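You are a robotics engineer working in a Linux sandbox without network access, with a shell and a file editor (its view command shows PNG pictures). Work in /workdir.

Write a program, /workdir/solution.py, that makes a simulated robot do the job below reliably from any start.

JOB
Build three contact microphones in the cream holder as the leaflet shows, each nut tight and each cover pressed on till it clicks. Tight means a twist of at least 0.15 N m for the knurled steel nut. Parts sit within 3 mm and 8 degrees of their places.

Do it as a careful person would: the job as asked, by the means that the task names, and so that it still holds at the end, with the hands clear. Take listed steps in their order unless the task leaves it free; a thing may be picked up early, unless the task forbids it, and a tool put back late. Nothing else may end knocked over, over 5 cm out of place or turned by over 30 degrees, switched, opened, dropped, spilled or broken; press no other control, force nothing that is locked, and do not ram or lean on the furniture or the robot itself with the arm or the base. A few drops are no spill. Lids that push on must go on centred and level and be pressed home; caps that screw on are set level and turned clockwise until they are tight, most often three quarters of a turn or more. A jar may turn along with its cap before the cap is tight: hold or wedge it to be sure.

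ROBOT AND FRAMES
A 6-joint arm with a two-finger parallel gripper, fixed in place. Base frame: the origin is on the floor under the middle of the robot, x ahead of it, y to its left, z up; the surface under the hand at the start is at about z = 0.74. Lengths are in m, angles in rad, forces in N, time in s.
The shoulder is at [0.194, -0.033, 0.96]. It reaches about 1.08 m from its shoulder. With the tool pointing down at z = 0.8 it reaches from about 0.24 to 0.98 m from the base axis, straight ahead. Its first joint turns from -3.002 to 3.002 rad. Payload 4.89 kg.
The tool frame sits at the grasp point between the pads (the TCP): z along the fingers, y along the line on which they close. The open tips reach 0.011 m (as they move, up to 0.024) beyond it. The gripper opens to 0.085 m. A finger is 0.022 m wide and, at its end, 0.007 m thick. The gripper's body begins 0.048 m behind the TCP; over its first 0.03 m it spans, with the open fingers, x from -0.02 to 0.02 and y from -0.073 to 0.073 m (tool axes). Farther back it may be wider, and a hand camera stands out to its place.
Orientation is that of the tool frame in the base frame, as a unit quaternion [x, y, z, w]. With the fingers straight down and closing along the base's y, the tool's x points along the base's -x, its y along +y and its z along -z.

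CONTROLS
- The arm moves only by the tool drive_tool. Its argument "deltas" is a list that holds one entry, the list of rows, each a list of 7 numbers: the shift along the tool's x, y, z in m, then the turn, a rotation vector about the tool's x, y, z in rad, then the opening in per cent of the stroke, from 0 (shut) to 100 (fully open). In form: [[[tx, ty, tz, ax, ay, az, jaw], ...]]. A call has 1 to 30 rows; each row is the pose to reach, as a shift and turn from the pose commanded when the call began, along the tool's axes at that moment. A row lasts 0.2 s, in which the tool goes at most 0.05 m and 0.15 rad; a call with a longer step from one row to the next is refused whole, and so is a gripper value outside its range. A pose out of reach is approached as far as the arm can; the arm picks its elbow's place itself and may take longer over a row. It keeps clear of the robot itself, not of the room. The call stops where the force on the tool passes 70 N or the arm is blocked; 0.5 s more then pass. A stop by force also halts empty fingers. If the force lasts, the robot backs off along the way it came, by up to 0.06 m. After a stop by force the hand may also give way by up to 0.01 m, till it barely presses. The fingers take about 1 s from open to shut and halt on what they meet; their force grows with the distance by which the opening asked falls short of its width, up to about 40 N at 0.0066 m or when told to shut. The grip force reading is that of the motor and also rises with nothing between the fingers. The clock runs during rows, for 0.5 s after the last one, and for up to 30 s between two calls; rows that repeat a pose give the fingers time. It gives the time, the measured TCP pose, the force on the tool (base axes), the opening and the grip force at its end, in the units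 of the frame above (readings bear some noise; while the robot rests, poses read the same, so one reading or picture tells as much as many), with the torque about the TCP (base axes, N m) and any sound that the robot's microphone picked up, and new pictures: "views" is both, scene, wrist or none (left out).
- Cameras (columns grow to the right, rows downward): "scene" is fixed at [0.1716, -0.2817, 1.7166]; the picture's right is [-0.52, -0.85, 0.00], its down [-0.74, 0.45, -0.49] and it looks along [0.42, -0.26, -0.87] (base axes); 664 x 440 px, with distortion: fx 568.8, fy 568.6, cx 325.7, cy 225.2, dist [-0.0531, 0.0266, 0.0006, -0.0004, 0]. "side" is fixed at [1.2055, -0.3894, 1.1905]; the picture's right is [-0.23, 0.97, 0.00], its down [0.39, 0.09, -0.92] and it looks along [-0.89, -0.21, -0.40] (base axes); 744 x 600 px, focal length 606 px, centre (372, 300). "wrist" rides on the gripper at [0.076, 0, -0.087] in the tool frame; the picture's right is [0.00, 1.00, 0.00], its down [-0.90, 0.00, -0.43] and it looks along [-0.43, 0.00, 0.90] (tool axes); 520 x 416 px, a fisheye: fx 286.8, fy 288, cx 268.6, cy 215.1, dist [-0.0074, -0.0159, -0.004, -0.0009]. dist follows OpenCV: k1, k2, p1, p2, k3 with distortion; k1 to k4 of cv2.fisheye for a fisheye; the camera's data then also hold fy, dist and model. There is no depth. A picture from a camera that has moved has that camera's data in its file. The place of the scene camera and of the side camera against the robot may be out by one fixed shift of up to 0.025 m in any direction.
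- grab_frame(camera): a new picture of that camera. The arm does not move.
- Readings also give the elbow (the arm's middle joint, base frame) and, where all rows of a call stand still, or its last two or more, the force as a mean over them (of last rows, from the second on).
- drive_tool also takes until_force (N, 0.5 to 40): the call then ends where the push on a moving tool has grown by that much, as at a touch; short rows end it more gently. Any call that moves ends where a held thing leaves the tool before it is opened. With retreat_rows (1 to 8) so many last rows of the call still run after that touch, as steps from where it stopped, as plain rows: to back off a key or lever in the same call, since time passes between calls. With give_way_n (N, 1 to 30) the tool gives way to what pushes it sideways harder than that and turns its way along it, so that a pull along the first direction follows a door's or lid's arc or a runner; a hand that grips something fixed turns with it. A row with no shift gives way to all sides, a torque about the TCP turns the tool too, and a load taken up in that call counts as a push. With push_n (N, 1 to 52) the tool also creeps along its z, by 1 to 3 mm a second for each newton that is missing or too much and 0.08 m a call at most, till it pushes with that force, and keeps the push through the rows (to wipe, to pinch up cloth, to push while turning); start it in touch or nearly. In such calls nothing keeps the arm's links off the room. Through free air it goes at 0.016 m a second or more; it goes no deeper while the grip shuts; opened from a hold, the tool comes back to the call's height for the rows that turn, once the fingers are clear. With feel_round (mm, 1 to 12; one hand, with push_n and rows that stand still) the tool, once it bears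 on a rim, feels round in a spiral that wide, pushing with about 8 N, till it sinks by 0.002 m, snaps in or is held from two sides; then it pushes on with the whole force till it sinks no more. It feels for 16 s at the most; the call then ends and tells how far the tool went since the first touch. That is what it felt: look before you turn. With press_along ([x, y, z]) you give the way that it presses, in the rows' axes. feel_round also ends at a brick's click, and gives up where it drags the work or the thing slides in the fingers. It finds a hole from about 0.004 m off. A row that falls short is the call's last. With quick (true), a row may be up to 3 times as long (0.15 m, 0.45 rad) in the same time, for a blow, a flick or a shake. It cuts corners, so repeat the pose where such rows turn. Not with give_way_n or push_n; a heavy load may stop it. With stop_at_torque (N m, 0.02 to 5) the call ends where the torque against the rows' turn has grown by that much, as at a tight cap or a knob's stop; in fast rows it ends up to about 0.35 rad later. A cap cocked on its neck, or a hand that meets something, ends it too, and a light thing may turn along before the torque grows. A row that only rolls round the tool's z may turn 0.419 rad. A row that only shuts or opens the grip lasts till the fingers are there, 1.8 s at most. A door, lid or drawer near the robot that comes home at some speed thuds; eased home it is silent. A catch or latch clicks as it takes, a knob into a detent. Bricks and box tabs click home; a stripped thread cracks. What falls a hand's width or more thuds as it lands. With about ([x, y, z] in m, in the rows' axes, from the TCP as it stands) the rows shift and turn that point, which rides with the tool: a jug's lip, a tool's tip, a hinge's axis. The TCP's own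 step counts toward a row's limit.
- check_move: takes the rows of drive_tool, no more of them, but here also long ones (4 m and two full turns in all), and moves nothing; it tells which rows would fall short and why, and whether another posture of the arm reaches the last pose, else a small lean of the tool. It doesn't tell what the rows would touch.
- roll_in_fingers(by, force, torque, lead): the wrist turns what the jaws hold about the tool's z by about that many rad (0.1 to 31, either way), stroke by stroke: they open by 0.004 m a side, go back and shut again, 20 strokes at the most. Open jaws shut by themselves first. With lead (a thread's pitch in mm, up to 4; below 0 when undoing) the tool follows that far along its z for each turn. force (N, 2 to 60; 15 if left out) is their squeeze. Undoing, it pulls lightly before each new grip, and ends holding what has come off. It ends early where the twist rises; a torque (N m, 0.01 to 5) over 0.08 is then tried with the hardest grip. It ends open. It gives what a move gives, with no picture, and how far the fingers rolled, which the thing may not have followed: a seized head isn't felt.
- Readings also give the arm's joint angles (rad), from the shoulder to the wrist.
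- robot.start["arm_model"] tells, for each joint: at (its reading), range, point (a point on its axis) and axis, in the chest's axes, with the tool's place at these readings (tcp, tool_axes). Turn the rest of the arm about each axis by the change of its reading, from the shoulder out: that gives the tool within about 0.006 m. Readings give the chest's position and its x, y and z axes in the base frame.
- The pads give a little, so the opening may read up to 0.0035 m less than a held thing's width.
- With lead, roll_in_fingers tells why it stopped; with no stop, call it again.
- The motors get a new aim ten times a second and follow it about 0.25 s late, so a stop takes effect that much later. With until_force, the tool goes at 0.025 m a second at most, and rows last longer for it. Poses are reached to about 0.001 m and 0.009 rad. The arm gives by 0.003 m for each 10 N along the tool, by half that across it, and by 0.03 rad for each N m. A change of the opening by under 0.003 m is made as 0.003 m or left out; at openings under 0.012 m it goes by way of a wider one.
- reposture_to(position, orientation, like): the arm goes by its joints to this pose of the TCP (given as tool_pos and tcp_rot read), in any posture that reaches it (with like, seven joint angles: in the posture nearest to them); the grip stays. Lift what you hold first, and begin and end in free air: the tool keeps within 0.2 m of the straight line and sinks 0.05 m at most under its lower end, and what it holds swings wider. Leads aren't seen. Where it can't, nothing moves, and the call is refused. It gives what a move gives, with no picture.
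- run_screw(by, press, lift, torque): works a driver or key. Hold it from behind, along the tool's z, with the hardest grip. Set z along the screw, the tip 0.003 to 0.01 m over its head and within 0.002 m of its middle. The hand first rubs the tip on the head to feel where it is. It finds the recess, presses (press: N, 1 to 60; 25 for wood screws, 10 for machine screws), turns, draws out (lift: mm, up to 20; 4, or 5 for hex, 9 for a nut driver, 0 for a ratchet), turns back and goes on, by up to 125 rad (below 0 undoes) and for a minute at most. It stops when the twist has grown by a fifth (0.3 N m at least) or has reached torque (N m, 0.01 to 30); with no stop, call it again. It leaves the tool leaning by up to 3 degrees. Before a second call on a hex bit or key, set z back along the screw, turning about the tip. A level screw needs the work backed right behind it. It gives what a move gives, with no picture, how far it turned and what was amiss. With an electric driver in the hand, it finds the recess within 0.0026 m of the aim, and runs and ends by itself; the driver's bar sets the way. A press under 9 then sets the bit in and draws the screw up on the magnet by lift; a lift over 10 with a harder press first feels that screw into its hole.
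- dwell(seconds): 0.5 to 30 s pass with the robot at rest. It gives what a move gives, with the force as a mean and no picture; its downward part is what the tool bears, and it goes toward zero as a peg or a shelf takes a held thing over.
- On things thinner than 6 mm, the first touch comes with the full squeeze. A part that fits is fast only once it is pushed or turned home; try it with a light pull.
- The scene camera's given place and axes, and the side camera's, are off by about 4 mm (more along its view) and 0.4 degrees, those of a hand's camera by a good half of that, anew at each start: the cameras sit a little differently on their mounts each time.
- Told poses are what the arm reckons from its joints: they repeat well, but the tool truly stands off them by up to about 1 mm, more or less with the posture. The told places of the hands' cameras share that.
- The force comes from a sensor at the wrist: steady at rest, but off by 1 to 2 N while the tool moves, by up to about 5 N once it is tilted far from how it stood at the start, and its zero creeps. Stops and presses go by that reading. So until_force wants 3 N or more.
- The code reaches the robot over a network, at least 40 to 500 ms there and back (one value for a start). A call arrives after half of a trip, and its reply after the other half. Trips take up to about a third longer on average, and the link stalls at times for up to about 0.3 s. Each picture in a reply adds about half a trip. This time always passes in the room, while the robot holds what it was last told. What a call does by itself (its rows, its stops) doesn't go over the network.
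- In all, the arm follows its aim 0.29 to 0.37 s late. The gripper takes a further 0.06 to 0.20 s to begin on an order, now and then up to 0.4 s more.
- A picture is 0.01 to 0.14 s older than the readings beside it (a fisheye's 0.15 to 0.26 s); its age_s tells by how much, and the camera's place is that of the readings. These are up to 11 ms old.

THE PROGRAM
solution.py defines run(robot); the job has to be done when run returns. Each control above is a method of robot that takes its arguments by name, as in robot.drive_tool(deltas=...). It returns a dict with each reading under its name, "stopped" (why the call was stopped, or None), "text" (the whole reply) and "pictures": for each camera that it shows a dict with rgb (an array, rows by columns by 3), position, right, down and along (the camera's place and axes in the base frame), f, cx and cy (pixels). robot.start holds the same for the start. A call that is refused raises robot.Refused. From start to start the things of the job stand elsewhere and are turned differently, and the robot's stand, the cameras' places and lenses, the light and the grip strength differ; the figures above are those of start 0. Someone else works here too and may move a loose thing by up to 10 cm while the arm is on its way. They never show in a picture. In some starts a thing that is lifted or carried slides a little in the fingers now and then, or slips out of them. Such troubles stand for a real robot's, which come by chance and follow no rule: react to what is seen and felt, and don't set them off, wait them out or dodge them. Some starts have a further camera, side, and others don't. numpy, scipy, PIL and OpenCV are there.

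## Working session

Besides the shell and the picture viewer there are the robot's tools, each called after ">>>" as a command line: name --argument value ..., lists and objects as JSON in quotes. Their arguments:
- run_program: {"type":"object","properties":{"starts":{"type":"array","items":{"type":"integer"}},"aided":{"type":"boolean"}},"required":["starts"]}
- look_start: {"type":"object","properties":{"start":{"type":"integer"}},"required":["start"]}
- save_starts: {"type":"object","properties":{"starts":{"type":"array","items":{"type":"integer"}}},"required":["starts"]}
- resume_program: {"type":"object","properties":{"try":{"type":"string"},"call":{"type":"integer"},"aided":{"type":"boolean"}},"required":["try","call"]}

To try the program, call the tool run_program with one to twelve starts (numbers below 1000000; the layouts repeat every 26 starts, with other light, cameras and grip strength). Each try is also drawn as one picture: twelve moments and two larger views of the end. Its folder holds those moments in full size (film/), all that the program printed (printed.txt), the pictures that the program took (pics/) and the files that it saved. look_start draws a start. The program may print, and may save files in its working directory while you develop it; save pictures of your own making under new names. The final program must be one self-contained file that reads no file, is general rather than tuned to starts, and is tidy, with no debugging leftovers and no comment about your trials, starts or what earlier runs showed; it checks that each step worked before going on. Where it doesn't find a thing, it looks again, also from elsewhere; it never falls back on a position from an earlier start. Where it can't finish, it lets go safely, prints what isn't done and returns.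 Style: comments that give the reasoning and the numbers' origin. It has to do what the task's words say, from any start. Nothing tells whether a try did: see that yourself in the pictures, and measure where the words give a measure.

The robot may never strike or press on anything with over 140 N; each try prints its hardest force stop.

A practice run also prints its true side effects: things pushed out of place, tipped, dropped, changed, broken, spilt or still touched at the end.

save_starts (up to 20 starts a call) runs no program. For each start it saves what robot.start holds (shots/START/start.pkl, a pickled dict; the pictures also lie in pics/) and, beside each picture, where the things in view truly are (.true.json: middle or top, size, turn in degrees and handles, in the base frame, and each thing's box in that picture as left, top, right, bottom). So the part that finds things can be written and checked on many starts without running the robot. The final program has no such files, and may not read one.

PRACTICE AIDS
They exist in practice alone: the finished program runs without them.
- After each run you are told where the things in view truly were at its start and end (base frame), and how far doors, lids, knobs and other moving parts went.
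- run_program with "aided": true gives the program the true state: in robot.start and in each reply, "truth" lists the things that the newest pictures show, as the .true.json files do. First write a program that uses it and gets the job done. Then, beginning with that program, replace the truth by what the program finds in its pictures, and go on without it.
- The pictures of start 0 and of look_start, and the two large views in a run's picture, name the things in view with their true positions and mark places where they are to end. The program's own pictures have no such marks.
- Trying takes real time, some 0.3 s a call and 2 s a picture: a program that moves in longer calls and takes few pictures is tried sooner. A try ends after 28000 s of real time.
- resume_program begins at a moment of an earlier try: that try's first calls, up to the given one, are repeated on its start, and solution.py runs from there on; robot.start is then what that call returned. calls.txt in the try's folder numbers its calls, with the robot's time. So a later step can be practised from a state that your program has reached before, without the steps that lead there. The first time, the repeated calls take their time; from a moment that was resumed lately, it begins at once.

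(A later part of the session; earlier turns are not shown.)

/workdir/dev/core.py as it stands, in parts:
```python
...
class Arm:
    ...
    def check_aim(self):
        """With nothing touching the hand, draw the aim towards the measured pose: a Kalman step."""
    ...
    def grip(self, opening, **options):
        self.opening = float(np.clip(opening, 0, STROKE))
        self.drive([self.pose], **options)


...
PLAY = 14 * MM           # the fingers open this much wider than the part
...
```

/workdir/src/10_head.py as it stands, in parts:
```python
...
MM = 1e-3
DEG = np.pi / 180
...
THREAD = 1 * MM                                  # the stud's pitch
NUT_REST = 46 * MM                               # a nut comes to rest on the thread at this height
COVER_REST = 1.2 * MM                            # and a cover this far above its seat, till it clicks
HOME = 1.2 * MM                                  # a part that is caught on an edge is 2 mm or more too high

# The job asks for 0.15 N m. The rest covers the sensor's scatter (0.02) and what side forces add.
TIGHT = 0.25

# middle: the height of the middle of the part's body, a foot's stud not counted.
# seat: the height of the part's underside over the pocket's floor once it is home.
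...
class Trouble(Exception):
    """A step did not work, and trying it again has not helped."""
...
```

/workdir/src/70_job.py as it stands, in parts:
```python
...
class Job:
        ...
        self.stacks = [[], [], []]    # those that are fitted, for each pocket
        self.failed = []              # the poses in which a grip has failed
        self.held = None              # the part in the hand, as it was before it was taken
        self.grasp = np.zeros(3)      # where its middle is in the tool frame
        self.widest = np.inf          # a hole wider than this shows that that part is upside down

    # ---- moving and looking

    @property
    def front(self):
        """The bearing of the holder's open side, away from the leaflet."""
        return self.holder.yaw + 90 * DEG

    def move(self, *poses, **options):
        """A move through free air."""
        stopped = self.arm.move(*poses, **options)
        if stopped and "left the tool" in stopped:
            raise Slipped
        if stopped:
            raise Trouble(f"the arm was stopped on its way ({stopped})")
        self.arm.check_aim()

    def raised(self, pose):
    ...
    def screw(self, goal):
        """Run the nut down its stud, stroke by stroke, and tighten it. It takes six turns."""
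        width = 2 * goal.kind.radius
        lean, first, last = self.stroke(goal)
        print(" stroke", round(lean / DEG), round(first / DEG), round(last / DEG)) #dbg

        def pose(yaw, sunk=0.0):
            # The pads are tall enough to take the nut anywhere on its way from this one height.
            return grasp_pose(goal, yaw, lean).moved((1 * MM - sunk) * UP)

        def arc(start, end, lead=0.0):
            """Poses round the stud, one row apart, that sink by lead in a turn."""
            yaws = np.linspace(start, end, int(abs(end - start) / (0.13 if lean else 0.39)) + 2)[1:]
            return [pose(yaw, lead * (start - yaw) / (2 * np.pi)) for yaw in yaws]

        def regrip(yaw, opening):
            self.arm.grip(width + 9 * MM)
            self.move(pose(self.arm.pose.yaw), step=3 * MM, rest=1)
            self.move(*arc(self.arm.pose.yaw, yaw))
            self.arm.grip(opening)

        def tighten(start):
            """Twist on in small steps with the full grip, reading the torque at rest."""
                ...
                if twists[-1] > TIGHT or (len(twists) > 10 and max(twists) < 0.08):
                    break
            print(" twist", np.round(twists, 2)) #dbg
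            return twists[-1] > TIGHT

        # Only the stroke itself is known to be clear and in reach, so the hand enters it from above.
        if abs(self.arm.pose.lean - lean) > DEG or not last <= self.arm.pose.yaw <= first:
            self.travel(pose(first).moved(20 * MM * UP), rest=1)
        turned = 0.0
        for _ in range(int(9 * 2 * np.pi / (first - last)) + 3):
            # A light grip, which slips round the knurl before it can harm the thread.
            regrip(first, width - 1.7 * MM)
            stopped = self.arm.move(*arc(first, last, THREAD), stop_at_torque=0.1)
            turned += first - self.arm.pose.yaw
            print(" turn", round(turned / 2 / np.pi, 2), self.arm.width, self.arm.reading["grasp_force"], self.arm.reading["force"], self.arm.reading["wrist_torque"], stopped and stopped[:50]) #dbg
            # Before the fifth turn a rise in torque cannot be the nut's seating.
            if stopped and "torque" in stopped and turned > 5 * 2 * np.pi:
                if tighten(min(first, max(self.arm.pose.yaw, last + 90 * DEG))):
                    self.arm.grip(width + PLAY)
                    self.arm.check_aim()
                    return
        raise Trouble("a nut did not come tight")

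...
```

```bash
cd /workdir && python3 - <<'E'
p='src/70_job.py'; s=open(p).read()
a=s.index("        turned = 0.0\n"); b=s.index('        raise Trouble("a nut did not come tight")')
s=s[:a]+'''        turns = 0.0
        for _ in range(80):
            # A light grip, which slips round the knurl before it can harm the thread.
            regrip(first, width - 1.7 * MM)
            # The torque's zero wanders by 0.1 N m as a leaning hand swings round, so it is only
            # watched that closely in a stroke in which the nut may seat.
            near = turns + (first - last) / (2 * np.pi) > NUT_TURNS - 0.5
            stopped = self.arm.move(*arc(first, last, THREAD), stop_at_torque=0.1 if near else 0.3)
            turns += (first - self.arm.pose.yaw) / (2 * np.pi)
            print(" turn", round(turns, 2), self.arm.width, self.arm.reading["grasp_force"], self.arm.reading["force"], self.arm.reading["wrist_torque"], stopped and stopped[:50]) #dbg
            if (near and stopped) or turns > NUT_TURNS + 0.5:
                if tighten(min(first, max(self.arm.pose.yaw, last + 90 * DEG))):
                    self.arm.grip(width + PLAY)
                    self.arm.check_aim()
                    return
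            if turns > NUT_TURNS + 3:
                break
'''+s[b:]
s=s.replace("stroke by stroke, and tighten it. It takes six turns.","stroke by stroke, and tighten it.")
open(p,'w').write(s)
p='src/10_head.py'; s=open(p).read()
s=s.replace("""COVER_REST = 1.2 * MM                            # and a cover this far above its seat, till it clicks
""","""NUT_TURNS = 6                                    # from there down to the weight, at 40 mm
COVER_REST = 1.2 * MM                            # a cover rests this far above its seat, till it clicks
""")
open(p,'w').write(s)
E
./build.sh dev/harness.py; grep -n "stroke 16" runs/019_start55/trace.txt; sed -n '/def stroke/,/def stand_clear/p' src/70_job.py
```

```text
1538 solution.py
131:274 713.0  stroke 16 175 70
    def stroke(self, goal):
        """The lean, and the first and last yaw, of the longest clockwise turn round a stud."""
        others, points = self.around(goal), hand_points(2 * goal.kind.radius + PLAY)
        best = 0.0, None
        for lean in np.array([0, 4, 8, 12, 16, 20]) * DEG:
            poses = [self.reach.unwound(grasp_pose(goal, yaw, lean)) for yaw in np.arange(0, 360, 5) * DEG]
            yaws = []
            for pose in sorted(poses, key=lambda pose: -pose.yaw):
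                clear = (self.reach.allows(pose) and self.reach.allows(self.raised(pose), Reach.PASSING_BEND)
                         and clearance(pose.at + points @ pose.axes.T, others) > 3 * MM)
                yaws = yaws + [pose.yaw] if clear else []
                # An upright hand is the better one unless the lean gains much.
                if yaws and (worth := (yaws[0] - yaws[-1]) * (1 - lean / (40 * DEG))) > best[0]:
                    best = worth, (lean, yaws[0], yaws[-1])
        if best[0] < 20 * DEG:
            raise Trouble("there is no room to turn a nut")
        return best[1]

    def screw(self, goal):
        """Run the nut down its stud, stroke by stroke, and tighten it."""
        width = 2 * goal.kind.radius
        lean, first, last = self.stroke(goal)
        print(" stroke", round(lean / DEG), round(first / DEG), round(last / DEG)) #dbg

        def pose(yaw, sunk=0.0):
            # The pads are tall enough to take the nut anywhere on its way from this one height.
            return grasp_pose(goal, yaw, lean).moved((1 * MM - sunk) * UP)

        def arc(start, end, lead=0.0):
            """Poses round the stud, one row apart, that sink by lead in a turn."""
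            yaws = np.linspace(start, end, int(abs(end - start) / (0.13 if lean else 0.39)) + 2)[1:]
            return [pose(yaw, lead * (start - yaw) / (2 * np.pi)) for yaw in yaws]

        def regrip(yaw, opening):
            self.arm.grip(width + 9 * MM)
            self.move(pose(self.arm.pose.yaw), step=3 * MM, rest=1)
            self.move(*arc(self.arm.pose.yaw, yaw))
            self.arm.grip(opening)

        def tighten(start):
            """Twist on in small steps with the full grip, reading the torque at rest."""
            regrip(start, 0)
            zero, twists = self.arm.reading["wrist_torque"][2], []
            for yaw in np.arange(start, max(last, start - 90 * DEG), -2.5 * DEG)[1:]:
                self.arm.move(pose(yaw), rest=2)
                twists.append(self.arm.reading["wrist_torque"][2] - zero)
                # A nut that turns freely for 25 degrees has not seated yet.
                if twists[-1] > TIGHT or (len(twists) > 10 and max(twists) < 0.08):
                    break
            print(" twist", np.round(twists, 2)) #dbg
            return twists[-1] > TIGHT

        # Only the stroke itself is known to be clear and in reach, so the hand enters it from above.
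        if abs(self.arm.pose.lean - lean) > DEG or not last <= self.arm.pose.yaw <= first:
            self.travel(pose(first).moved(20 * MM * UP), rest=1)
        turns = 0.0
        for _ in range(80):
            # A light grip, which slips round the knurl before it can harm the thread.
            regrip(first, width - 1.7 * MM)
            # The torque's zero wanders by 0.1 N m as a leaning hand swings round, so it is only
            # watched that closely in a stroke in which the nut may seat.
            near = turns + (first - last) / (2 * np.pi) > NUT_TURNS - 0.5
            stopped = self.arm.move(*arc(first, last, THREAD), stop_at_torque=0.1 if near else 0.3)
            turns += (first - self.arm.pose.yaw) / (2 * np.pi)
            print(" turn", round(turns, 2), self.arm.width, self.arm.reading["grasp_force"], self.arm.reading["force"], self.arm.reading["wrist_torque"], stopped and stopped[:50]) #dbg
            if (near and stopped) or turns > NUT_TURNS + 0.5:
                if tighten(min(first, max(self.arm.pose.yaw, last + 90 * DEG))):
                    self.arm.grip(width + PLAY)
                    self.arm.check_aim()
                    return
            if turns > NUT_TURNS + 3:
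                break
        raise Trouble("a nut did not come tight")

    def stand_clear(self):
```

```bash
cd /workdir && python3 - <<'E'
p='src/70_job.py'; s=open(p).read()
a=s.index("        def tighten(start):"); b=s.index('        # Only the stroke itself')
s=s[:a]+'''        def tighten(start):
            """Twist on in small steps with the full grip, reading the torque at rest. True if tight."""
            regrip(start, 0)
            zero = self.arm.twist
            for yaw in np.arange(start, max(last, start - 90 * DEG), -2.5 * DEG)[1:]:
                self.arm.move(pose(yaw), rest=2)
                twist = self.arm.twist - zero
                # A nut that still turns freely after 25 degrees has not seated yet.
                if twist > AIMED_TWIST or (start - yaw > 25 * DEG and twist < 0.08):
                    break
            # The truest zero is the reading in the same pose, with the fingers open.
            loaded = self.arm.twist
            self.arm.grip(width + PLAY)
            self.arm.check_aim()
            print(" twist", np.round([twist, loaded - self.arm.twist], 2), round((start - yaw) / DEG)) #dbg
            return loaded - self.arm.twist > TIGHT

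'''+s[b:]
s=s.replace('''                if tighten(min(first, max(self.arm.pose.yaw, last + 90 * DEG))):
                    self.arm.grip(width + PLAY)
                    self.arm.check_aim()
                    return
''','''                if tighten(min(first, max(self.arm.pose.yaw, last + 90 * DEG))):
                    return
''').replace("for _ in range(80):","for _ in range(120):")
open(p,'w').write(s)
p='src/10_head.py'; s=open(p).read()
a=s.index("# The job asks for 0.15 N m."); b=s.index("# middle: the height")
s=s[:a]+'''# The job asks for 0.15 N m. A nut counts as tight from 0.05 more, as the readings scatter by 0.02.
TIGHT = 0.20
AIMED_TWIST = 0.26

'''+s[b:]
open(p,'w').write(s)
p='src/20_arm.py'; s=open(p).read()
s=s.replace('''    @property
    def width(self):''','''    @property
    def twist(self):
        """The torque about the upright."""
        return self.reading["wrist_torque"][2]

    @property
    def width(self):''')
open(p,'w').write(s)
E
./build.sh dev/harness.py; cat dev/summary.py
```

```text
1546 solution.py
# compact view of a run: unusual events and final truth of all parts
import sys,glob
from logs import *
for a in sys.argv[1:]:
  for path in sorted(glob.glob(f'/workdir/runs/{a}*'),key=lambda s:int(s.split('start')[1])):
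    run=path.split('/')[-1]; L=log(run); notes=[(i,n) for i,r in enumerate(L) for n in r['notes']]
    num=lambda n:[float(x) for x in re.findall(r'-?\d+\.\d*',n)]
    sc=lambda k:[num(n)[0] for _,n in notes if n.startswith(k)] or [0]
    low=[num(n)[0] for _,n in notes if n.startswith(' lower')]
    tw=[num(n)[-1] for _,n in notes if n.startswith(' twist')]
    turns=[num(notes[k-1][1])[0] for k,(_,n) in enumerate(notes) if n.startswith(' twist')]
    snap=[num(n)[2] for k,(_,n) in enumerate(notes) if n.startswith(' push') and notes[k+1][1].startswith(' check') and num(n)[2]>3]
    print(run,notes[-1][1][:90],f"t={L[-1]['clock']:.0f} min look {min(sc(' look'))} seen {min(sc(' seen'))} check {min(sc(' check'))}",'caught',[round(x,1) for x in low if abs(x)>1.2],'tw',tw,turns,'push',snap)
    ev=[f"{i}:{n.strip()[:48]}" for i,n in notes if n.startswith((' again',' slide',' blocked','tip','fetch',' hole','SOUND','CRASH')) or (n.startswith('parts') and i>14)]
    if ev: print('    ',' | '.join(re.sub(r'\(array.*|\[.*','',e) for e in ev))
    tilt={}
    for r in L:
        for n,c,y,t in things(r):
            if c[2]>.772 and abs(c[1]-calib(L)[0].at[1])<.004 and c[2]<.797: tilt[n,round(c[0]/.03)]=t
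    bad={k:t for k,t in tilt.items() if t>3}
    if bad: print('     TILT',bad)
```

>>> run_program --starts '[55,81,62,88,107,59,68,27,28,30,34,41]' --aided true

```text
start 55: the program ran to its end; ended at 1139 s after 491 calls; force stops 0; side effects: none; picture: runs/020_start55/film.png
truly, at the start (base frame, m): microphone foot middle [0.526, -0.703, 0.764], turned -2.0 degrees; pink piezo washer middle [0.696, -0.637, 0.744], turned -10.0 degrees; brass weight middle [0.631, -0.726, 0.745], turned -9.0 degrees; microphone foot middle [0.592, -0.641, 0.764], turned 108.0 degrees; pink piezo washer middle [0.376, -0.709, 0.744], turned -179.0 degrees; purple weight middle [0.594, -0.527, 0.745], turned -93.0 degrees; microphone foot middle [0.426, -0.708, 0.764], turned -90.0 degrees; pink piezo washer middle [0.416, -0.587, 0.744], turned 86.0 degrees; black weight middle [0.609, -0.867, 0.745], turned 149.0 degrees; knurled steel nut middle [0.294, -0.548, 0.744], turned 47.0 degrees; red microphone cover middle [0.53, -0.577, 0.759], turned -138.0 degrees; knurled steel nut middle [0.323, -0.723, 0.744], turned 63.0 degrees; yellow microphone cover middle [0.463, -0.539, 0.759], turned -90.0 degrees; knurled steel nut middle [0.506, -0.647, 0.744], turned 34.0 degrees; blue microphone cover middle [0.382, -0.638, 0.759], turned -96.0 degrees; wooden tray middle [0.115, -0.686, 0.754], turned 180.0 degrees
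truly, at the end (base frame, m): microphone foot middle [0.507, -0.801, 0.774], turned -2.0 degrees; pink piezo washer middle [0.436, -0.801, 0.776], turned -43.0 degrees; brass weight middle [0.58, -0.801, 0.785], turned 30.0 degrees; microphone foot middle [0.435, -0.801, 0.774], turned 118.0 degrees; pink piezo washer middle [0.579, -0.801, 0.776], turned -122.0 degrees; purple weight middle [0.507, -0.801, 0.785], turned 87.0 degrees; microphone foot middle [0.579, -0.801, 0.774], turned -122.0 degrees; pink piezo washer middle [0.507, -0.801, 0.776], turned 174.0 degrees; black weight middle [0.435, -0.801, 0.785], turned 100.0 degrees; knurled steel nut middle [0.579, -0.801, 0.794], turned 175.0 degrees; red microphone cover middle [0.579, -0.801, 0.785], turned 162.0 degrees; knurled steel nut middle [0.507, -0.801, 0.794], turned 164.0 degrees; yellow microphone cover middle [0.507, -0.801, 0.785], turned 105.0 degrees; knurled steel nut middle [0.435, -0.801, 0.794], turned 11.0 degrees; blue microphone cover middle [0.435, -0.801, 0.785], turned -126.0 degrees; yellow guard cage middle [0.825, -0.606, 0.779], turned -180.0 degrees
['All three microphones are built.']

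start 81: the program ran to its end; ended at 717 s after 219 calls; force stops 0; side effects: none; picture: runs/020_start81/film.png
truly, at the start (base frame, m): microphone foot middle [0.526, -0.703, 0.764], turned -2.0 degrees; pink piezo washer middle [0.696, -0.637, 0.744], turned -10.0 degrees; brass weight middle [0.631, -0.726, 0.745], turned -9.0 degrees; microphone foot middle [0.592, -0.641, 0.764], turned 108.0 degrees; pink piezo washer middle [0.376, -0.709, 0.744], turned -179.0 degrees; purple weight middle [0.594, -0.527, 0.745], turned -93.0 degrees; microphone foot middle [0.426, -0.708, 0.764], turned -90.0 degrees; pink piezo washer middle [0.416, -0.587, 0.744], turned 86.0 degrees; black weight middle [0.609, -0.867, 0.745], turned 149.0 degrees; knurled steel nut middle [0.294, -0.548, 0.744], turned 47.0 degrees; red microphone cover middle [0.53, -0.577, 0.759], turned -138.0 degrees; knurled steel nut middle [0.323, -0.723, 0.744], turned 63.0 degrees; yellow microphone cover middle [0.463, -0.539, 0.759], turned -90.0 degrees; knurled steel nut middle [0.506, -0.647, 0.744], turned 34.0 degrees; blue microphone cover middle [0.382, -0.638, 0.759], turned -96.0 degrees; wooden tray middle [0.115, -0.686, 0.754], turned 180.0 degrees
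truly, at the end (base frame, m): microphone foot middle [0.508, -0.801, 0.774], turned 0.0 degrees; pink piezo washer middle [0.436, -0.802, 0.776], turned -25.0 degrees; brass weight middle [0.631, -0.726, 0.745], turned -9.0 degrees; microphone foot middle [0.436, -0.801, 0.774], turned 120.0 degrees; pink piezo washer middle [0.579, -0.801, 0.776], turned -132.0 degrees; purple weight middle [0.594, -0.527, 0.745], turned -93.0 degrees; microphone foot middle [0.579, -0.801, 0.774], turned -120.0 degrees; pink piezo washer middle [0.508, -0.801, 0.776], turned -178.0 degrees; black weight middle [0.468, -0.631, 0.745], turned -174.0 degrees; knurled steel nut middle [0.294, -0.548, 0.744], turned 47.0 degrees; red microphone cover middle [0.53, -0.577, 0.759], turned -138.0 degrees; knurled steel nut middle [0.323, -0.723, 0.744], turned 63.0 degrees; yellow microphone cover middle [0.463, -0.539, 0.759], turned -90.0 degrees; knurled steel nut middle [0.506, -0.647, 0.744], turned 34.0 degrees; blue microphone cover middle [0.382, -0.638, 0.759], turned -96.0 degrees; yellow guard cage middle [0.825, -0.606, 0.779], turned -180.0 degrees
['red pocket), nut (blue pocket), nut (yellow pocket), nut (red pocket), blue cover (blue pocket), yellow cover (yellow pocket), red cover (red pocket).']

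start 62: the program ran to its end; ended at 1075 s after 467 calls; force stops 0; side effects: none; picture: runs/020_start62/film.png
truly, at the start (base frame, m): microphone foot middle [0.737, -0.612, 0.764], turned -58.0 degrees; pink piezo washer middle [0.573, -0.638, 0.744], turned 30.0 degrees; brass weight middle [0.388, -0.724, 0.745], turned 44.0 degrees; microphone foot middle [0.341, -0.667, 0.764], turned 8.0 degrees; pink piezo washer middle [0.406, -0.653, 0.744], turned -151.0 degrees; purple weight middle [0.66, -0.68, 0.745], turned -174.0 degrees; microphone foot middle [0.726, -0.815, 0.764], turned 37.0 degrees; pink piezo washer middle [0.339, -0.838, 0.744], turned 28.0 degrees; black weight middle [0.579, -0.539, 0.745], turned -64.0 degrees; knurled steel nut middle [0.598, -0.722, 0.744], turned -171.0 degrees; red microphone cover middle [0.297, -0.536, 0.759], turned -169.0 degrees; knurled steel nut middle [0.476, -0.681, 0.744], turned -50.0 degrees; yellow microphone cover middle [0.395, -0.579, 0.759], turned 17.0 degrees; knurled steel nut middle [0.547, -0.7, 0.744], turned -20.0 degrees; blue microphone cover middle [0.508, -0.557, 0.759], turned -137.0 degrees; wooden tray middle [0.115, -0.686, 0.754], turned 180.0 degrees
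truly, at the end (base frame, m): microphone foot middle [0.58, -0.801, 0.774], turned -122.0 degrees; pink piezo washer middle [0.436, -0.801, 0.776], turned 14.0 degrees; brass weight middle [0.58, -0.801, 0.785], turned 59.0 degrees; microphone foot middle [0.508, -0.801, 0.774], turned 58.0 degrees; pink piezo washer middle [0.508, -0.801, 0.776], turned -165.0 degrees; purple weight middle [0.507, -0.801, 0.785], turned -158.0 degrees; microphone foot middle [0.436, -0.801, 0.774], turned 178.0 degrees; pink piezo washer middle [0.579, -0.801, 0.776], turned 42.0 degrees; black weight middle [0.436, -0.801, 0.785], turned 98.0 degrees; knurled steel nut middle [0.58, -0.801, 0.794], turned -163.0 degrees; red microphone cover middle [0.58, -0.801, 0.785], turned -64.0 degrees; knurled steel nut middle [0.436, -0.801, 0.794], turned -61.0 degrees; yellow microphone cover middle [0.508, -0.801, 0.785], turned -167.0 degrees; knurled steel nut middle [0.508, -0.801, 0.794], turned -12.0 degrees; blue microphone cover middle [0.436, -0.801, 0.785], turned 167.0 degrees; yellow guard cage middle [0.825, -0.606, 0.779], turned -180.0 degrees
['All three microphones are built.']

start 88: the program ran to its end; ended at 1327 s after 527 calls; force stops 0; side effects: none; picture: runs/020_start88/film.png
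truly, at the start (base frame, m): microphone foot middle [0.737, -0.612, 0.764], turned -58.0 degrees; pink piezo washer middle [0.573, -0.638, 0.744], turned 30.0 degrees; brass weight middle [0.388, -0.724, 0.745], turned 44.0 degrees; microphone foot middle [0.341, -0.667, 0.764], turned 8.0 degrees; pink piezo washer middle [0.406, -0.653, 0.744], turned -151.0 degrees; purple weight middle [0.66, -0.68, 0.745], turned -174.0 degrees; microphone foot middle [0.726, -0.815, 0.764], turned 37.0 degrees; pink piezo washer middle [0.339, -0.838, 0.744], turned 28.0 degrees; black weight middle [0.579, -0.539, 0.745], turned -64.0 degrees; knurled steel nut middle [0.598, -0.722, 0.744], turned -171.0 degrees; red microphone cover middle [0.297, -0.536, 0.759], turned -169.0 degrees; knurled steel nut middle [0.476, -0.681, 0.744], turned -50.0 degrees; yellow microphone cover middle [0.395, -0.579, 0.759], turned 17.0 degrees; knurled steel nut middle [0.547, -0.7, 0.744], turned -20.0 degrees; blue microphone cover middle [0.508, -0.557, 0.759], turned -137.0 degrees
truly, at the end (base frame, m): microphone foot middle [0.58, -0.801, 0.774], turned -122.0 degrees; pink piezo washer middle [0.436, -0.801, 0.776], turned 19.0 degrees; brass weight middle [0.58, -0.801, 0.785], turned 30.0 degrees; microphone foot middle [0.508, -0.801, 0.774], turned 58.0 degrees; pink piezo washer middle [0.508, -0.802, 0.776], turned -138.0 degrees; purple weight middle [0.507, -0.802, 0.785], turned -175.0 degrees; microphone foot middle [0.436, -0.801, 0.774], turned 178.0 degrees; pink piezo washer middle [0.58, -0.801, 0.776], turned 85.0 degrees; black weight middle [0.436, -0.801, 0.785], turned -97.0 degrees; knurled steel nut middle [0.58, -0.801, 0.794], turned -148.0 degrees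; red microphone cover middle [0.58, -0.801, 0.785], turned -64.0 degrees; knurled steel nut middle [0.435, -0.801, 0.794], turned -46.0 degrees; yellow microphone cover middle [0.508, -0.801, 0.785], turned -164.0 degrees; knurled steel nut middle [0.508, -0.801, 0.794], turned -13.0 degrees; blue microphone cover middle [0.436, -0.801, 0.785], turned 48.0 degrees; yellow guard cage middle [0.825, -0.606, 0.779], turned -180.0 degrees
['All three microphones are built.']

start 107: the program ran to its end; ended at 1277 s after 508 calls; force stops 0; side effects: none; picture: runs/020_start107/film.png
truly, at the start (base frame, m): microphone foot middle [0.526, -0.703, 0.764], turned -2.0 degrees; pink piezo washer middle [0.696, -0.637, 0.744], turned -10.0 degrees; brass weight middle [0.631, -0.726, 0.745], turned -9.0 degrees; microphone foot middle [0.592, -0.641, 0.764], turned 108.0 degrees; pink piezo washer middle [0.376, -0.709, 0.744], turned -179.0 degrees; purple weight middle [0.594, -0.527, 0.745], turned -93.0 degrees; microphone foot middle [0.426, -0.708, 0.764], turned -90.0 degrees; pink piezo washer middle [0.416, -0.587, 0.744], turned 86.0 degrees; black weight middle [0.609, -0.867, 0.745], turned 149.0 degrees; knurled steel nut middle [0.294, -0.548, 0.744], turned 47.0 degrees; red microphone cover middle [0.53, -0.577, 0.759], turned -138.0 degrees; knurled steel nut middle [0.323, -0.723, 0.744], turned 63.0 degrees; yellow microphone cover middle [0.463, -0.539, 0.759], turned -90.0 degrees; knurled steel nut middle [0.506, -0.647, 0.744], turned 34.0 degrees; blue microphone cover middle [0.382, -0.638, 0.759], turned -96.0 degrees; wooden tray middle [0.115, -0.686, 0.754], turned 180.0 degrees
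truly, at the end (base frame, m): microphone foot middle [0.58, -0.801, 0.774], turned -2.0 degrees; pink piezo washer middle [0.435, -0.801, 0.776], turned -43.0 degrees; brass weight middle [0.58, -0.801, 0.785], turned 34.0 degrees; microphone foot middle [0.436, -0.801, 0.774], turned 118.0 degrees; pink piezo washer middle [0.58, -0.801, 0.776], turned -170.0 degrees; purple weight middle [0.508, -0.801, 0.785], turned 85.0 degrees; microphone foot middle [0.507, -0.801, 0.774], turned -122.0 degrees; pink piezo washer middle [0.507, -0.801, 0.776], turned 175.0 degrees; black weight middle [0.435, -0.801, 0.785], turned 72.0 degrees; knurled steel nut middle [0.58, -0.801, 0.794], turned 124.0 degrees; red microphone cover middle [0.58, -0.801, 0.785], turned -49.0 degrees; knurled steel nut middle [0.507, -0.801, 0.794], turned 130.0 degrees; yellow microphone cover middle [0.507, -0.801, 0.785], turned 120.0 degrees; knurled steel nut middle [0.436, -0.801, 0.794], turned 15.0 degrees; blue microphone cover middle [0.436, -0.801, 0.785], turned -126.0 degrees; yellow guard cage middle [0.825, -0.606, 0.779], turned -180.0 degrees
['All three microphones are built.']

start 59: the program ran to its end; ended at 526 s after 170 calls; force stops 0; side effects: none; picture: runs/020_start59/film.png
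truly, at the start (base frame, m): microphone foot middle [0.698, -0.585, 0.764], turned 168.0 degrees; pink piezo washer middle [0.578, -0.642, 0.744], turned -99.0 degrees; brass weight middle [0.507, -0.679, 0.745], turned -179.0 degrees; microphone foot middle [0.582, -0.716, 0.764], turned -175.0 degrees; pink piezo washer middle [0.306, -0.597, 0.744], turned -66.0 degrees; purple weight middle [0.469, -0.736, 0.745], turned 114.0 degrees; microphone foot middle [0.694, -0.742, 0.764], turned -79.0 degrees; pink piezo washer middle [0.6, -0.583, 0.744], turned -70.0 degrees; black weight middle [0.69, -0.528, 0.745], turned -141.0 degrees; knurled steel nut middle [0.417, -0.706, 0.744], turned 131.0 degrees; red microphone cover middle [0.27, -0.758, 0.759], turned -146.0 degrees; knurled steel nut middle [0.432, -0.647, 0.744], turned -54.0 degrees; yellow microphone cover middle [0.338, -0.692, 0.759], turned 70.0 degrees; knurled steel nut middle [0.363, -0.56, 0.744], turned -35.0 degrees; blue microphone cover middle [0.441, -0.586, 0.759], turned -57.0 degrees; wooden tray middle [0.065, -0.686, 0.754], turned 180.0 degrees
truly, at the end (base frame, m): microphone foot middle [0.458, -0.801, 0.774], turned 120.0 degrees; pink piezo washer middle [0.385, -0.801, 0.776], turned -99.0 degrees; brass weight middle [0.507, -0.679, 0.745], turned -179.0 degrees; microphone foot middle [0.385, -0.801, 0.774], turned -120.0 degrees; pink piezo washer middle [0.529, -0.801, 0.776], turned -5.0 degrees; purple weight middle [0.469, -0.736, 0.745], turned 114.0 degrees; microphone foot middle [0.53, -0.801, 0.774], turned -120.0 degrees; pink piezo washer middle [0.458, -0.801, 0.776], turned -159.0 degrees; black weight middle [0.69, -0.528, 0.745], turned -141.0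 degrees; knurled steel nut middle [0.417, -0.706, 0.744], turned 131.0 degrees; red microphone cover middle [0.27, -0.758, 0.759], turned -146.0 degrees; knurled steel nut middle [0.432, -0.647, 0.744], turned -54.0 degrees; yellow microphone cover middle [0.338, -0.692, 0.759], turned 70.0 degrees; knurled steel nut middle [0.363, -0.56, 0.744], turned -35.0 degrees; blue microphone cover middle [0.441, -0.586, 0.759], turned -57.0 degrees; yellow guard cage middle [0.775, -0.606, 0.779], turned -180.0 degrees
['red pocket), nut (blue pocket), nut (yellow pocket), nut (red pocket), blue cover (blue pocket), yellow cover (yellow pocket), red cover (red pocket).']

start 68: the program ran to its end; ended at 945 s after 384 calls; force stops 0; side effects: none; picture: runs/020_start68/film.png
truly, at the start (base frame, m): microphone foot middle [0.594, -0.667, 0.764], turned -1.0 degrees; pink piezo washer middle [0.375, -0.531, 0.744], turned 128.0 degrees; brass weight middle [0.312, -0.787, 0.745], turned -174.0 degrees; microphone foot middle [0.518, -0.59, 0.764], turned -99.0 degrees; pink piezo washer middle [0.537, -0.643, 0.744], turned -24.0 degrees; purple weight middle [0.445, -0.518, 0.745], turned 113.0 degrees; microphone foot middle [0.654, -0.638, 0.764], turned -81.0 degrees; pink piezo washer middle [0.409, -0.696, 0.744], turned -33.0 degrees; black weight middle [0.474, -0.723, 0.745], turned 28.0 degrees; knurled steel nut middle [0.264, -0.791, 0.744], turned 83.0 degrees; red microphone cover middle [0.259, -0.651, 0.759], turned -21.0 degrees; knurled steel nut middle [0.429, -0.579, 0.744], turned -86.0 degrees; yellow microphone cover middle [0.354, -0.586, 0.759], turned 151.0 degrees; knurled steel nut middle [0.68, -0.538, 0.744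], turned -68.0 degrees; blue microphone cover middle [0.315, -0.725, 0.759], turned -125.0 degrees
truly, at the end (base frame, m): microphone foot middle [0.529, -0.801, 0.774], turned 58.0 degrees; pink piezo washer middle [0.529, -0.802, 0.776], turned -20.0 degrees; brass weight middle [0.529, -0.801, 0.785], turned 111.0 degrees; microphone foot middle [0.385, -0.801, 0.774], turned -62.0 degrees; pink piezo washer middle [0.385, -0.801, 0.776], turned -26.0 degrees; purple weight middle [0.458, -0.801, 0.785], turned -69.0 degrees; microphone foot middle [0.457, -0.801, 0.774], turned -62.0 degrees; pink piezo washer middle [0.458, -0.801, 0.776], turned -31.0 degrees; black weight middle [0.385, -0.801, 0.785], turned 25.0 degrees; knurled steel nut middle [0.529, -0.801, 0.794], turned 167.0 degrees; red microphone cover middle [0.529, -0.801, 0.785], turned 83.0 degrees; knurled steel nut middle [0.385, -0.801, 0.794], turned -131.0 degrees; yellow microphone cover middle [0.457, -0.801, 0.785], turned -164.0 degrees; knurled steel nut middle [0.457, -0.801, 0.794], turned -107.0 degrees; blue microphone cover middle [0.385, -0.801, 0.785], turned -140.0 degrees; yellow guard cage middle [0.775, -0.606, 0.779], turned -180.0 degrees
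['All three microphones are built.']

start 27: the program ran to its end; ended at 900 s after 341 calls; force stops 0; side effects: none; picture: runs/020_start27/film.png
truly, at the start (base frame, m): microphone foot middle [0.506, -0.568, 0.764], turned 91.0 degrees; pink piezo washer middle [0.558, -0.618, 0.744], turned 44.0 degrees; brass weight middle [0.499, -0.644, 0.745], turned 103.0 degrees; microphone foot middle [0.43, -0.551, 0.764], turned -100.0 degrees; pink piezo washer middle [0.362, -0.562, 0.744], turned -88.0 degrees; purple weight middle [0.342, -0.622, 0.745], turned 98.0 degrees; microphone foot middle [0.584, -0.798, 0.764], turned 42.0 degrees; pink piezo washer middle [0.496, -0.718, 0.744], turned -165.0 degrees; black weight middle [0.195, -0.71, 0.745], turned 116.0 degrees; knurled steel nut middle [0.308, -0.712, 0.744], turned -102.0 degrees; red microphone cover middle [0.248, -0.716, 0.759], turned 127.0 degrees; knurled steel nut middle [0.553, -0.726, 0.744], turned 97.0 degrees; yellow microphone cover middle [0.403, -0.634, 0.759], turned 96.0 degrees; knurled steel nut middle [0.181, -0.781, 0.744], turned -44.0 degrees; blue microphone cover middle [0.251, -0.573, 0.759], turned 66.0 degrees
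truly, at the end (base frame, m): microphone foot middle [0.285, -0.801, 0.774], turned 178.0 degrees; pink piezo washer middle [0.358, -0.801, 0.776], turned 55.0 degrees; brass weight middle [0.43, -0.801, 0.785], turned 117.0 degrees; microphone foot middle [0.358, -0.801, 0.774], turned -122.0 degrees; pink piezo washer middle [0.43, -0.801, 0.776], turned -133.0 degrees; purple weight middle [0.357, -0.801, 0.785], turned 159.0 degrees; microphone foot middle [0.43, -0.801, 0.774], turned 58.0 degrees; pink piezo washer middle [0.286, -0.801, 0.776], turned 164.0 degrees; black weight middle [0.286, -0.801, 0.785], turned 174.0 degrees; knurled steel nut middle [0.43, -0.801, 0.794], turned -154.0 degrees; red microphone cover middle [0.43, -0.801, 0.785], turned 128.0 degrees; knurled steel nut middle [0.285, -0.801, 0.794], turned 58.0 degrees; yellow microphone cover middle [0.358, -0.801, 0.785], turned 95.0 degrees; knurled steel nut middle [0.358, -0.801, 0.794], turned 26.0 degrees; blue microphone cover middle [0.285, -0.801, 0.785], turned 127.0 degrees; yellow guard cage middle [0.675, -0.606, 0.779], turned 180.0 degrees
['All three microphones are built.']

start 28: the program ran to its end; ended at 815 s after 325 calls; force stops 0; side effects: none; picture: runs/020_start28/film.png
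truly, at the start (base frame, m): microphone foot middle [0.474, -0.611, 0.764], turned 153.0 degrees; pink piezo washer middle [0.28, -0.72, 0.744], turned 131.0 degrees; brass weight middle [0.187, -0.611, 0.745], turned 113.0 degrees; microphone foot middle [0.486, -0.702, 0.764], turned -128.0 degrees; pink piezo washer middle [0.559, -0.536, 0.744], turned -38.0 degrees; purple weight middle [0.623, -0.677, 0.745], turned -63.0 degrees; microphone foot middle [0.367, -0.701, 0.764], turned -61.0 degrees; pink piezo washer middle [0.337, -0.627, 0.744], turned -152.0 degrees; black weight middle [0.368, -0.537, 0.745], turned -102.0 degrees; knurled steel nut middle [0.235, -0.597, 0.744], turned 86.0 degrees; red microphone cover middle [0.241, -0.814, 0.759], turned 18.0 degrees; knurled steel nut middle [0.419, -0.614, 0.744], turned -92.0 degrees; yellow microphone cover middle [0.289, -0.608, 0.759], turned -1.0 degrees; knurled steel nut middle [0.447, -0.555, 0.744], turned -160.0 degrees; blue microphone cover middle [0.212, -0.693, 0.759], turned -74.0 degrees; wooden tray middle [0.015, -0.686, 0.754], turned 180.0 degrees
truly, at the end (base frame, m): microphone foot middle [0.407, -0.801, 0.774], turned 118.0 degrees; pink piezo washer middle [0.336, -0.801, 0.776], turned 114.0 degrees; brass weight middle [0.479, -0.801, 0.785], turned -173.0 degrees; microphone foot middle [0.335, -0.801, 0.774], turned -122.0 degrees; pink piezo washer middle [0.479, -0.801, 0.776], turned -174.0 degrees; purple weight middle [0.408, -0.801, 0.785], turned -57.0 degrees; microphone foot middle [0.479, -0.801, 0.774], turned 178.0 degrees; pink piezo washer middle [0.408, -0.801, 0.776], turned 160.0 degrees; black weight middle [0.336, -0.801, 0.785], turned -92.0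 degrees; knurled steel nut middle [0.479, -0.801, 0.794], turned -174.0 degrees; red microphone cover middle [0.479, -0.801, 0.785], turned 93.0 degrees; knurled steel nut middle [0.335, -0.801, 0.794], turned -62.0 degrees; yellow microphone cover middle [0.407, -0.801, 0.785], turned -46.0 degrees; knurled steel nut middle [0.407, -0.801, 0.794], turned 11.0 degrees; blue microphone cover middle [0.335, -0.801, 0.785], turned -166.0 degrees; yellow guard cage middle [0.725, -0.606, 0.779], turned -180.0 degrees
['All three microphones are built.']

start 30: the program ran to its end; ended at 886 s after 355 calls; force stops 0; side effects: none; picture: runs/020_start30/film.png
truly, at the start (base frame, m): microphone foot middle [0.525, -0.504, 0.764], turned -7.0 degrees; pink piezo washer middle [0.479, -0.624, 0.744], turned 32.0 degrees; brass weight middle [0.598, -0.629, 0.745], turned 82.0 degrees; microphone foot middle [0.555, -0.682, 0.764], turned -121.0 degrees; pink piezo washer middle [0.542, -0.584, 0.744], turned -22.0 degrees; purple weight middle [0.42, -0.564, 0.745], turned 129.0 degrees; microphone foot middle [0.423, -0.673, 0.764], turned -114.0 degrees; pink piezo washer middle [0.195, -0.718, 0.744], turned -39.0 degrees; black weight middle [0.338, -0.668, 0.745], turned 132.0 degrees; knurled steel nut middle [0.365, -0.596, 0.744], turned -50.0 degrees; red microphone cover middle [0.187, -0.646, 0.759], turned 111.0 degrees; knurled steel nut middle [0.239, -0.524, 0.744], turned -100.0 degrees; yellow microphone cover middle [0.184, -0.531, 0.759], turned 105.0 degrees; knurled steel nut middle [0.323, -0.524, 0.744], turned 94.0 degrees; blue microphone cover middle [0.248, -0.625, 0.759], turned 115.0 degrees; yellow guard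 cage middle [0.675, -0.556, 0.779], turned -180.0 degrees
truly, at the end (base frame, m): microphone foot middle [0.358, -0.751, 0.774], turned -2.0 degrees; pink piezo washer middle [0.286, -0.751, 0.776], turned -4.0 degrees; brass weight middle [0.429, -0.751, 0.785], turned 95.0 degrees; microphone foot middle [0.285, -0.751, 0.774], turned -122.0 degrees; pink piezo washer middle [0.358, -0.751, 0.776], turned -21.0 degrees; purple weight middle [0.358, -0.751, 0.785], turned 74.0 degrees; microphone foot middle [0.43, -0.751, 0.774], turned -122.0 degrees; pink piezo washer middle [0.429, -0.751, 0.776], turned 79.0 degrees; black weight middle [0.286, -0.751, 0.785], turned 94.0 degrees; knurled steel nut middle [0.285, -0.751, 0.794], turned -76.0 degrees; red microphone cover middle [0.43, -0.751, 0.785], turned -130.0 degrees; knurled steel nut middle [0.43, -0.751, 0.794], turned -138.0 degrees; yellow microphone cover middle [0.358, -0.751, 0.785], turned -180.0 degrees; knurled steel nut middle [0.358, -0.751, 0.794], turned 80.0 degrees; blue microphone cover middle [0.285, -0.751, 0.785], turned 115.0 degrees; yellow guard cage middle [0.675, -0.556, 0.779], turned -180.0 degrees
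['All three microphones are built.']

start 34: the program ran to its end; ended at 830 s after 315 calls; force stops 0; side effects: none; picture: runs/020_start34/film.png
truly, at the start (base frame, m): microphone foot middle [0.446, -0.598, 0.764], turned -89.0 degrees; pink piezo washer middle [0.643, -0.419, 0.744], turned 39.0 degrees; brass weight middle [0.235, -0.429, 0.745], turned -51.0 degrees; microphone foot middle [0.545, -0.458, 0.764], turned -125.0 degrees; pink piezo washer middle [0.3, -0.652, 0.744], turned -168.0 degrees; purple weight middle [0.473, -0.465, 0.745], turned -124.0 degrees; microphone foot middle [0.697, -0.57, 0.764], turned -72.0 degrees; pink piezo washer middle [0.655, -0.672, 0.744], turned 102.0 degrees; black weight middle [0.575, -0.533, 0.745], turned -107.0 degrees; knurled steel nut middle [0.651, -0.482, 0.744], turned -67.0 degrees; red microphone cover middle [0.29, -0.483, 0.759], turned 16.0 degrees; knurled steel nut middle [0.248, -0.65, 0.744], turned -139.0 degrees; yellow microphone cover middle [0.497, -0.522, 0.759], turned -166.0 degrees; knurled steel nut middle [0.587, -0.586, 0.744], turned 67.0 degrees; blue microphone cover middle [0.503, -0.606, 0.759], turned -29.0 degrees; wooden tray middle [0.065, -0.586, 0.754], turned 180.0 degrees
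truly, at the end (base frame, m): microphone foot middle [0.457, -0.701, 0.774], turned -122.0 degrees; pink piezo washer middle [0.529, -0.701, 0.776], turned 37.0 degrees; brass weight middle [0.529, -0.701, 0.785], turned -56.0 degrees; microphone foot middle [0.53, -0.701, 0.774], turned -62.0 degrees; pink piezo washer middle [0.458, -0.701, 0.776], turned 160.0 degrees; purple weight middle [0.457, -0.701, 0.785], turned 159.0 degrees; microphone foot middle [0.386, -0.701, 0.774], turned 178.0 degrees; pink piezo washer middle [0.386, -0.701, 0.776], turned 79.0 degrees; black weight middle [0.386, -0.701, 0.785], turned -110.0 degrees; knurled steel nut middle [0.457, -0.701, 0.794], turned -165.0 degrees; red microphone cover middle [0.53, -0.701, 0.785], turned 16.0 degrees; knurled steel nut middle [0.53, -0.701, 0.794], turned -41.0 degrees; yellow microphone cover middle [0.457, -0.701, 0.785], turned -151.0 degrees; knurled steel nut middle [0.386, -0.701, 0.794], turned 56.0 degrees; blue microphone cover middle [0.386, -0.701, 0.785], turned -44.0 degrees; yellow guard cage middle [0.775, -0.506, 0.779], turned -180.0 degrees
['All three microphones are built.']

start 41: the program ran to its end; ended at 776 s after 332 calls; force stops 0; side effects: none; picture: runs/020_start41/film.png
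truly, at the start (base frame, m): microphone foot middle [0.357, -0.606, 0.764], turned 150.0 degrees; pink piezo washer middle [0.591, -0.529, 0.744], turned 52.0 degrees; brass weight middle [0.212, -0.523, 0.745], turned -91.0 degrees; microphone foot middle [0.53, -0.538, 0.764], turned -153.0 degrees; pink piezo washer middle [0.273, -0.596, 0.744], turned 54.0 degrees; purple weight middle [0.236, -0.718, 0.745], turned -1.0 degrees; microphone foot middle [0.438, -0.571, 0.764], turned 70.0 degrees; pink piezo washer middle [0.542, -0.603, 0.744], turned 154.0 degrees; black weight middle [0.214, -0.677, 0.745], turned 26.0 degrees; knurled steel nut middle [0.364, -0.514, 0.744], turned -39.0 degrees; red microphone cover middle [0.437, -0.645, 0.759], turned 86.0 degrees; knurled steel nut middle [0.206, -0.466, 0.744], turned -112.0 degrees; yellow microphone cover middle [0.265, -0.467, 0.759], turned -101.0 degrees; knurled steel nut middle [0.29, -0.647, 0.744], turned -108.0 degrees; blue microphone cover middle [0.308, -0.542, 0.759], turned 82.0 degrees; yellow guard cage middle [0.725, -0.556, 0.779], turned -180.0 degrees
truly, at the end (base frame, m): microphone foot middle [0.408, -0.751, 0.774], turned 178.0 degrees; pink piezo washer middle [0.48, -0.751, 0.776], turned 20.0 degrees; brass weight middle [0.48, -0.751, 0.785], turned 4.0 degrees; microphone foot middle [0.48, -0.751, 0.774], turned -122.0 degrees; pink piezo washer middle [0.408, -0.751, 0.776], turned 96.0 degrees; purple weight middle [0.407, -0.751, 0.785], turned -3.0 degrees; microphone foot middle [0.336, -0.751, 0.774], turned 118.0 degrees; pink piezo washer middle [0.336, -0.751, 0.776], turned 93.0 degrees; black weight middle [0.336, -0.751, 0.785], turned 113.0 degrees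; knurled steel nut middle [0.408, -0.751, 0.794], turned 162.0 degrees; red microphone cover middle [0.48, -0.751, 0.785], turned 117.0 degrees; knurled steel nut middle [0.48, -0.751, 0.794], turned -13.0 degrees; yellow microphone cover middle [0.408, -0.751, 0.785], turned -86.0 degrees; knurled steel nut middle [0.336, -0.751, 0.794], turned -133.0 degrees; blue microphone cover middle [0.336, -0.751, 0.785], turned 93.0 degrees; microphone leaflet middle [0.412, -0.897, 0.873], turned 180.0 degrees
['All three microphones are built.']
```

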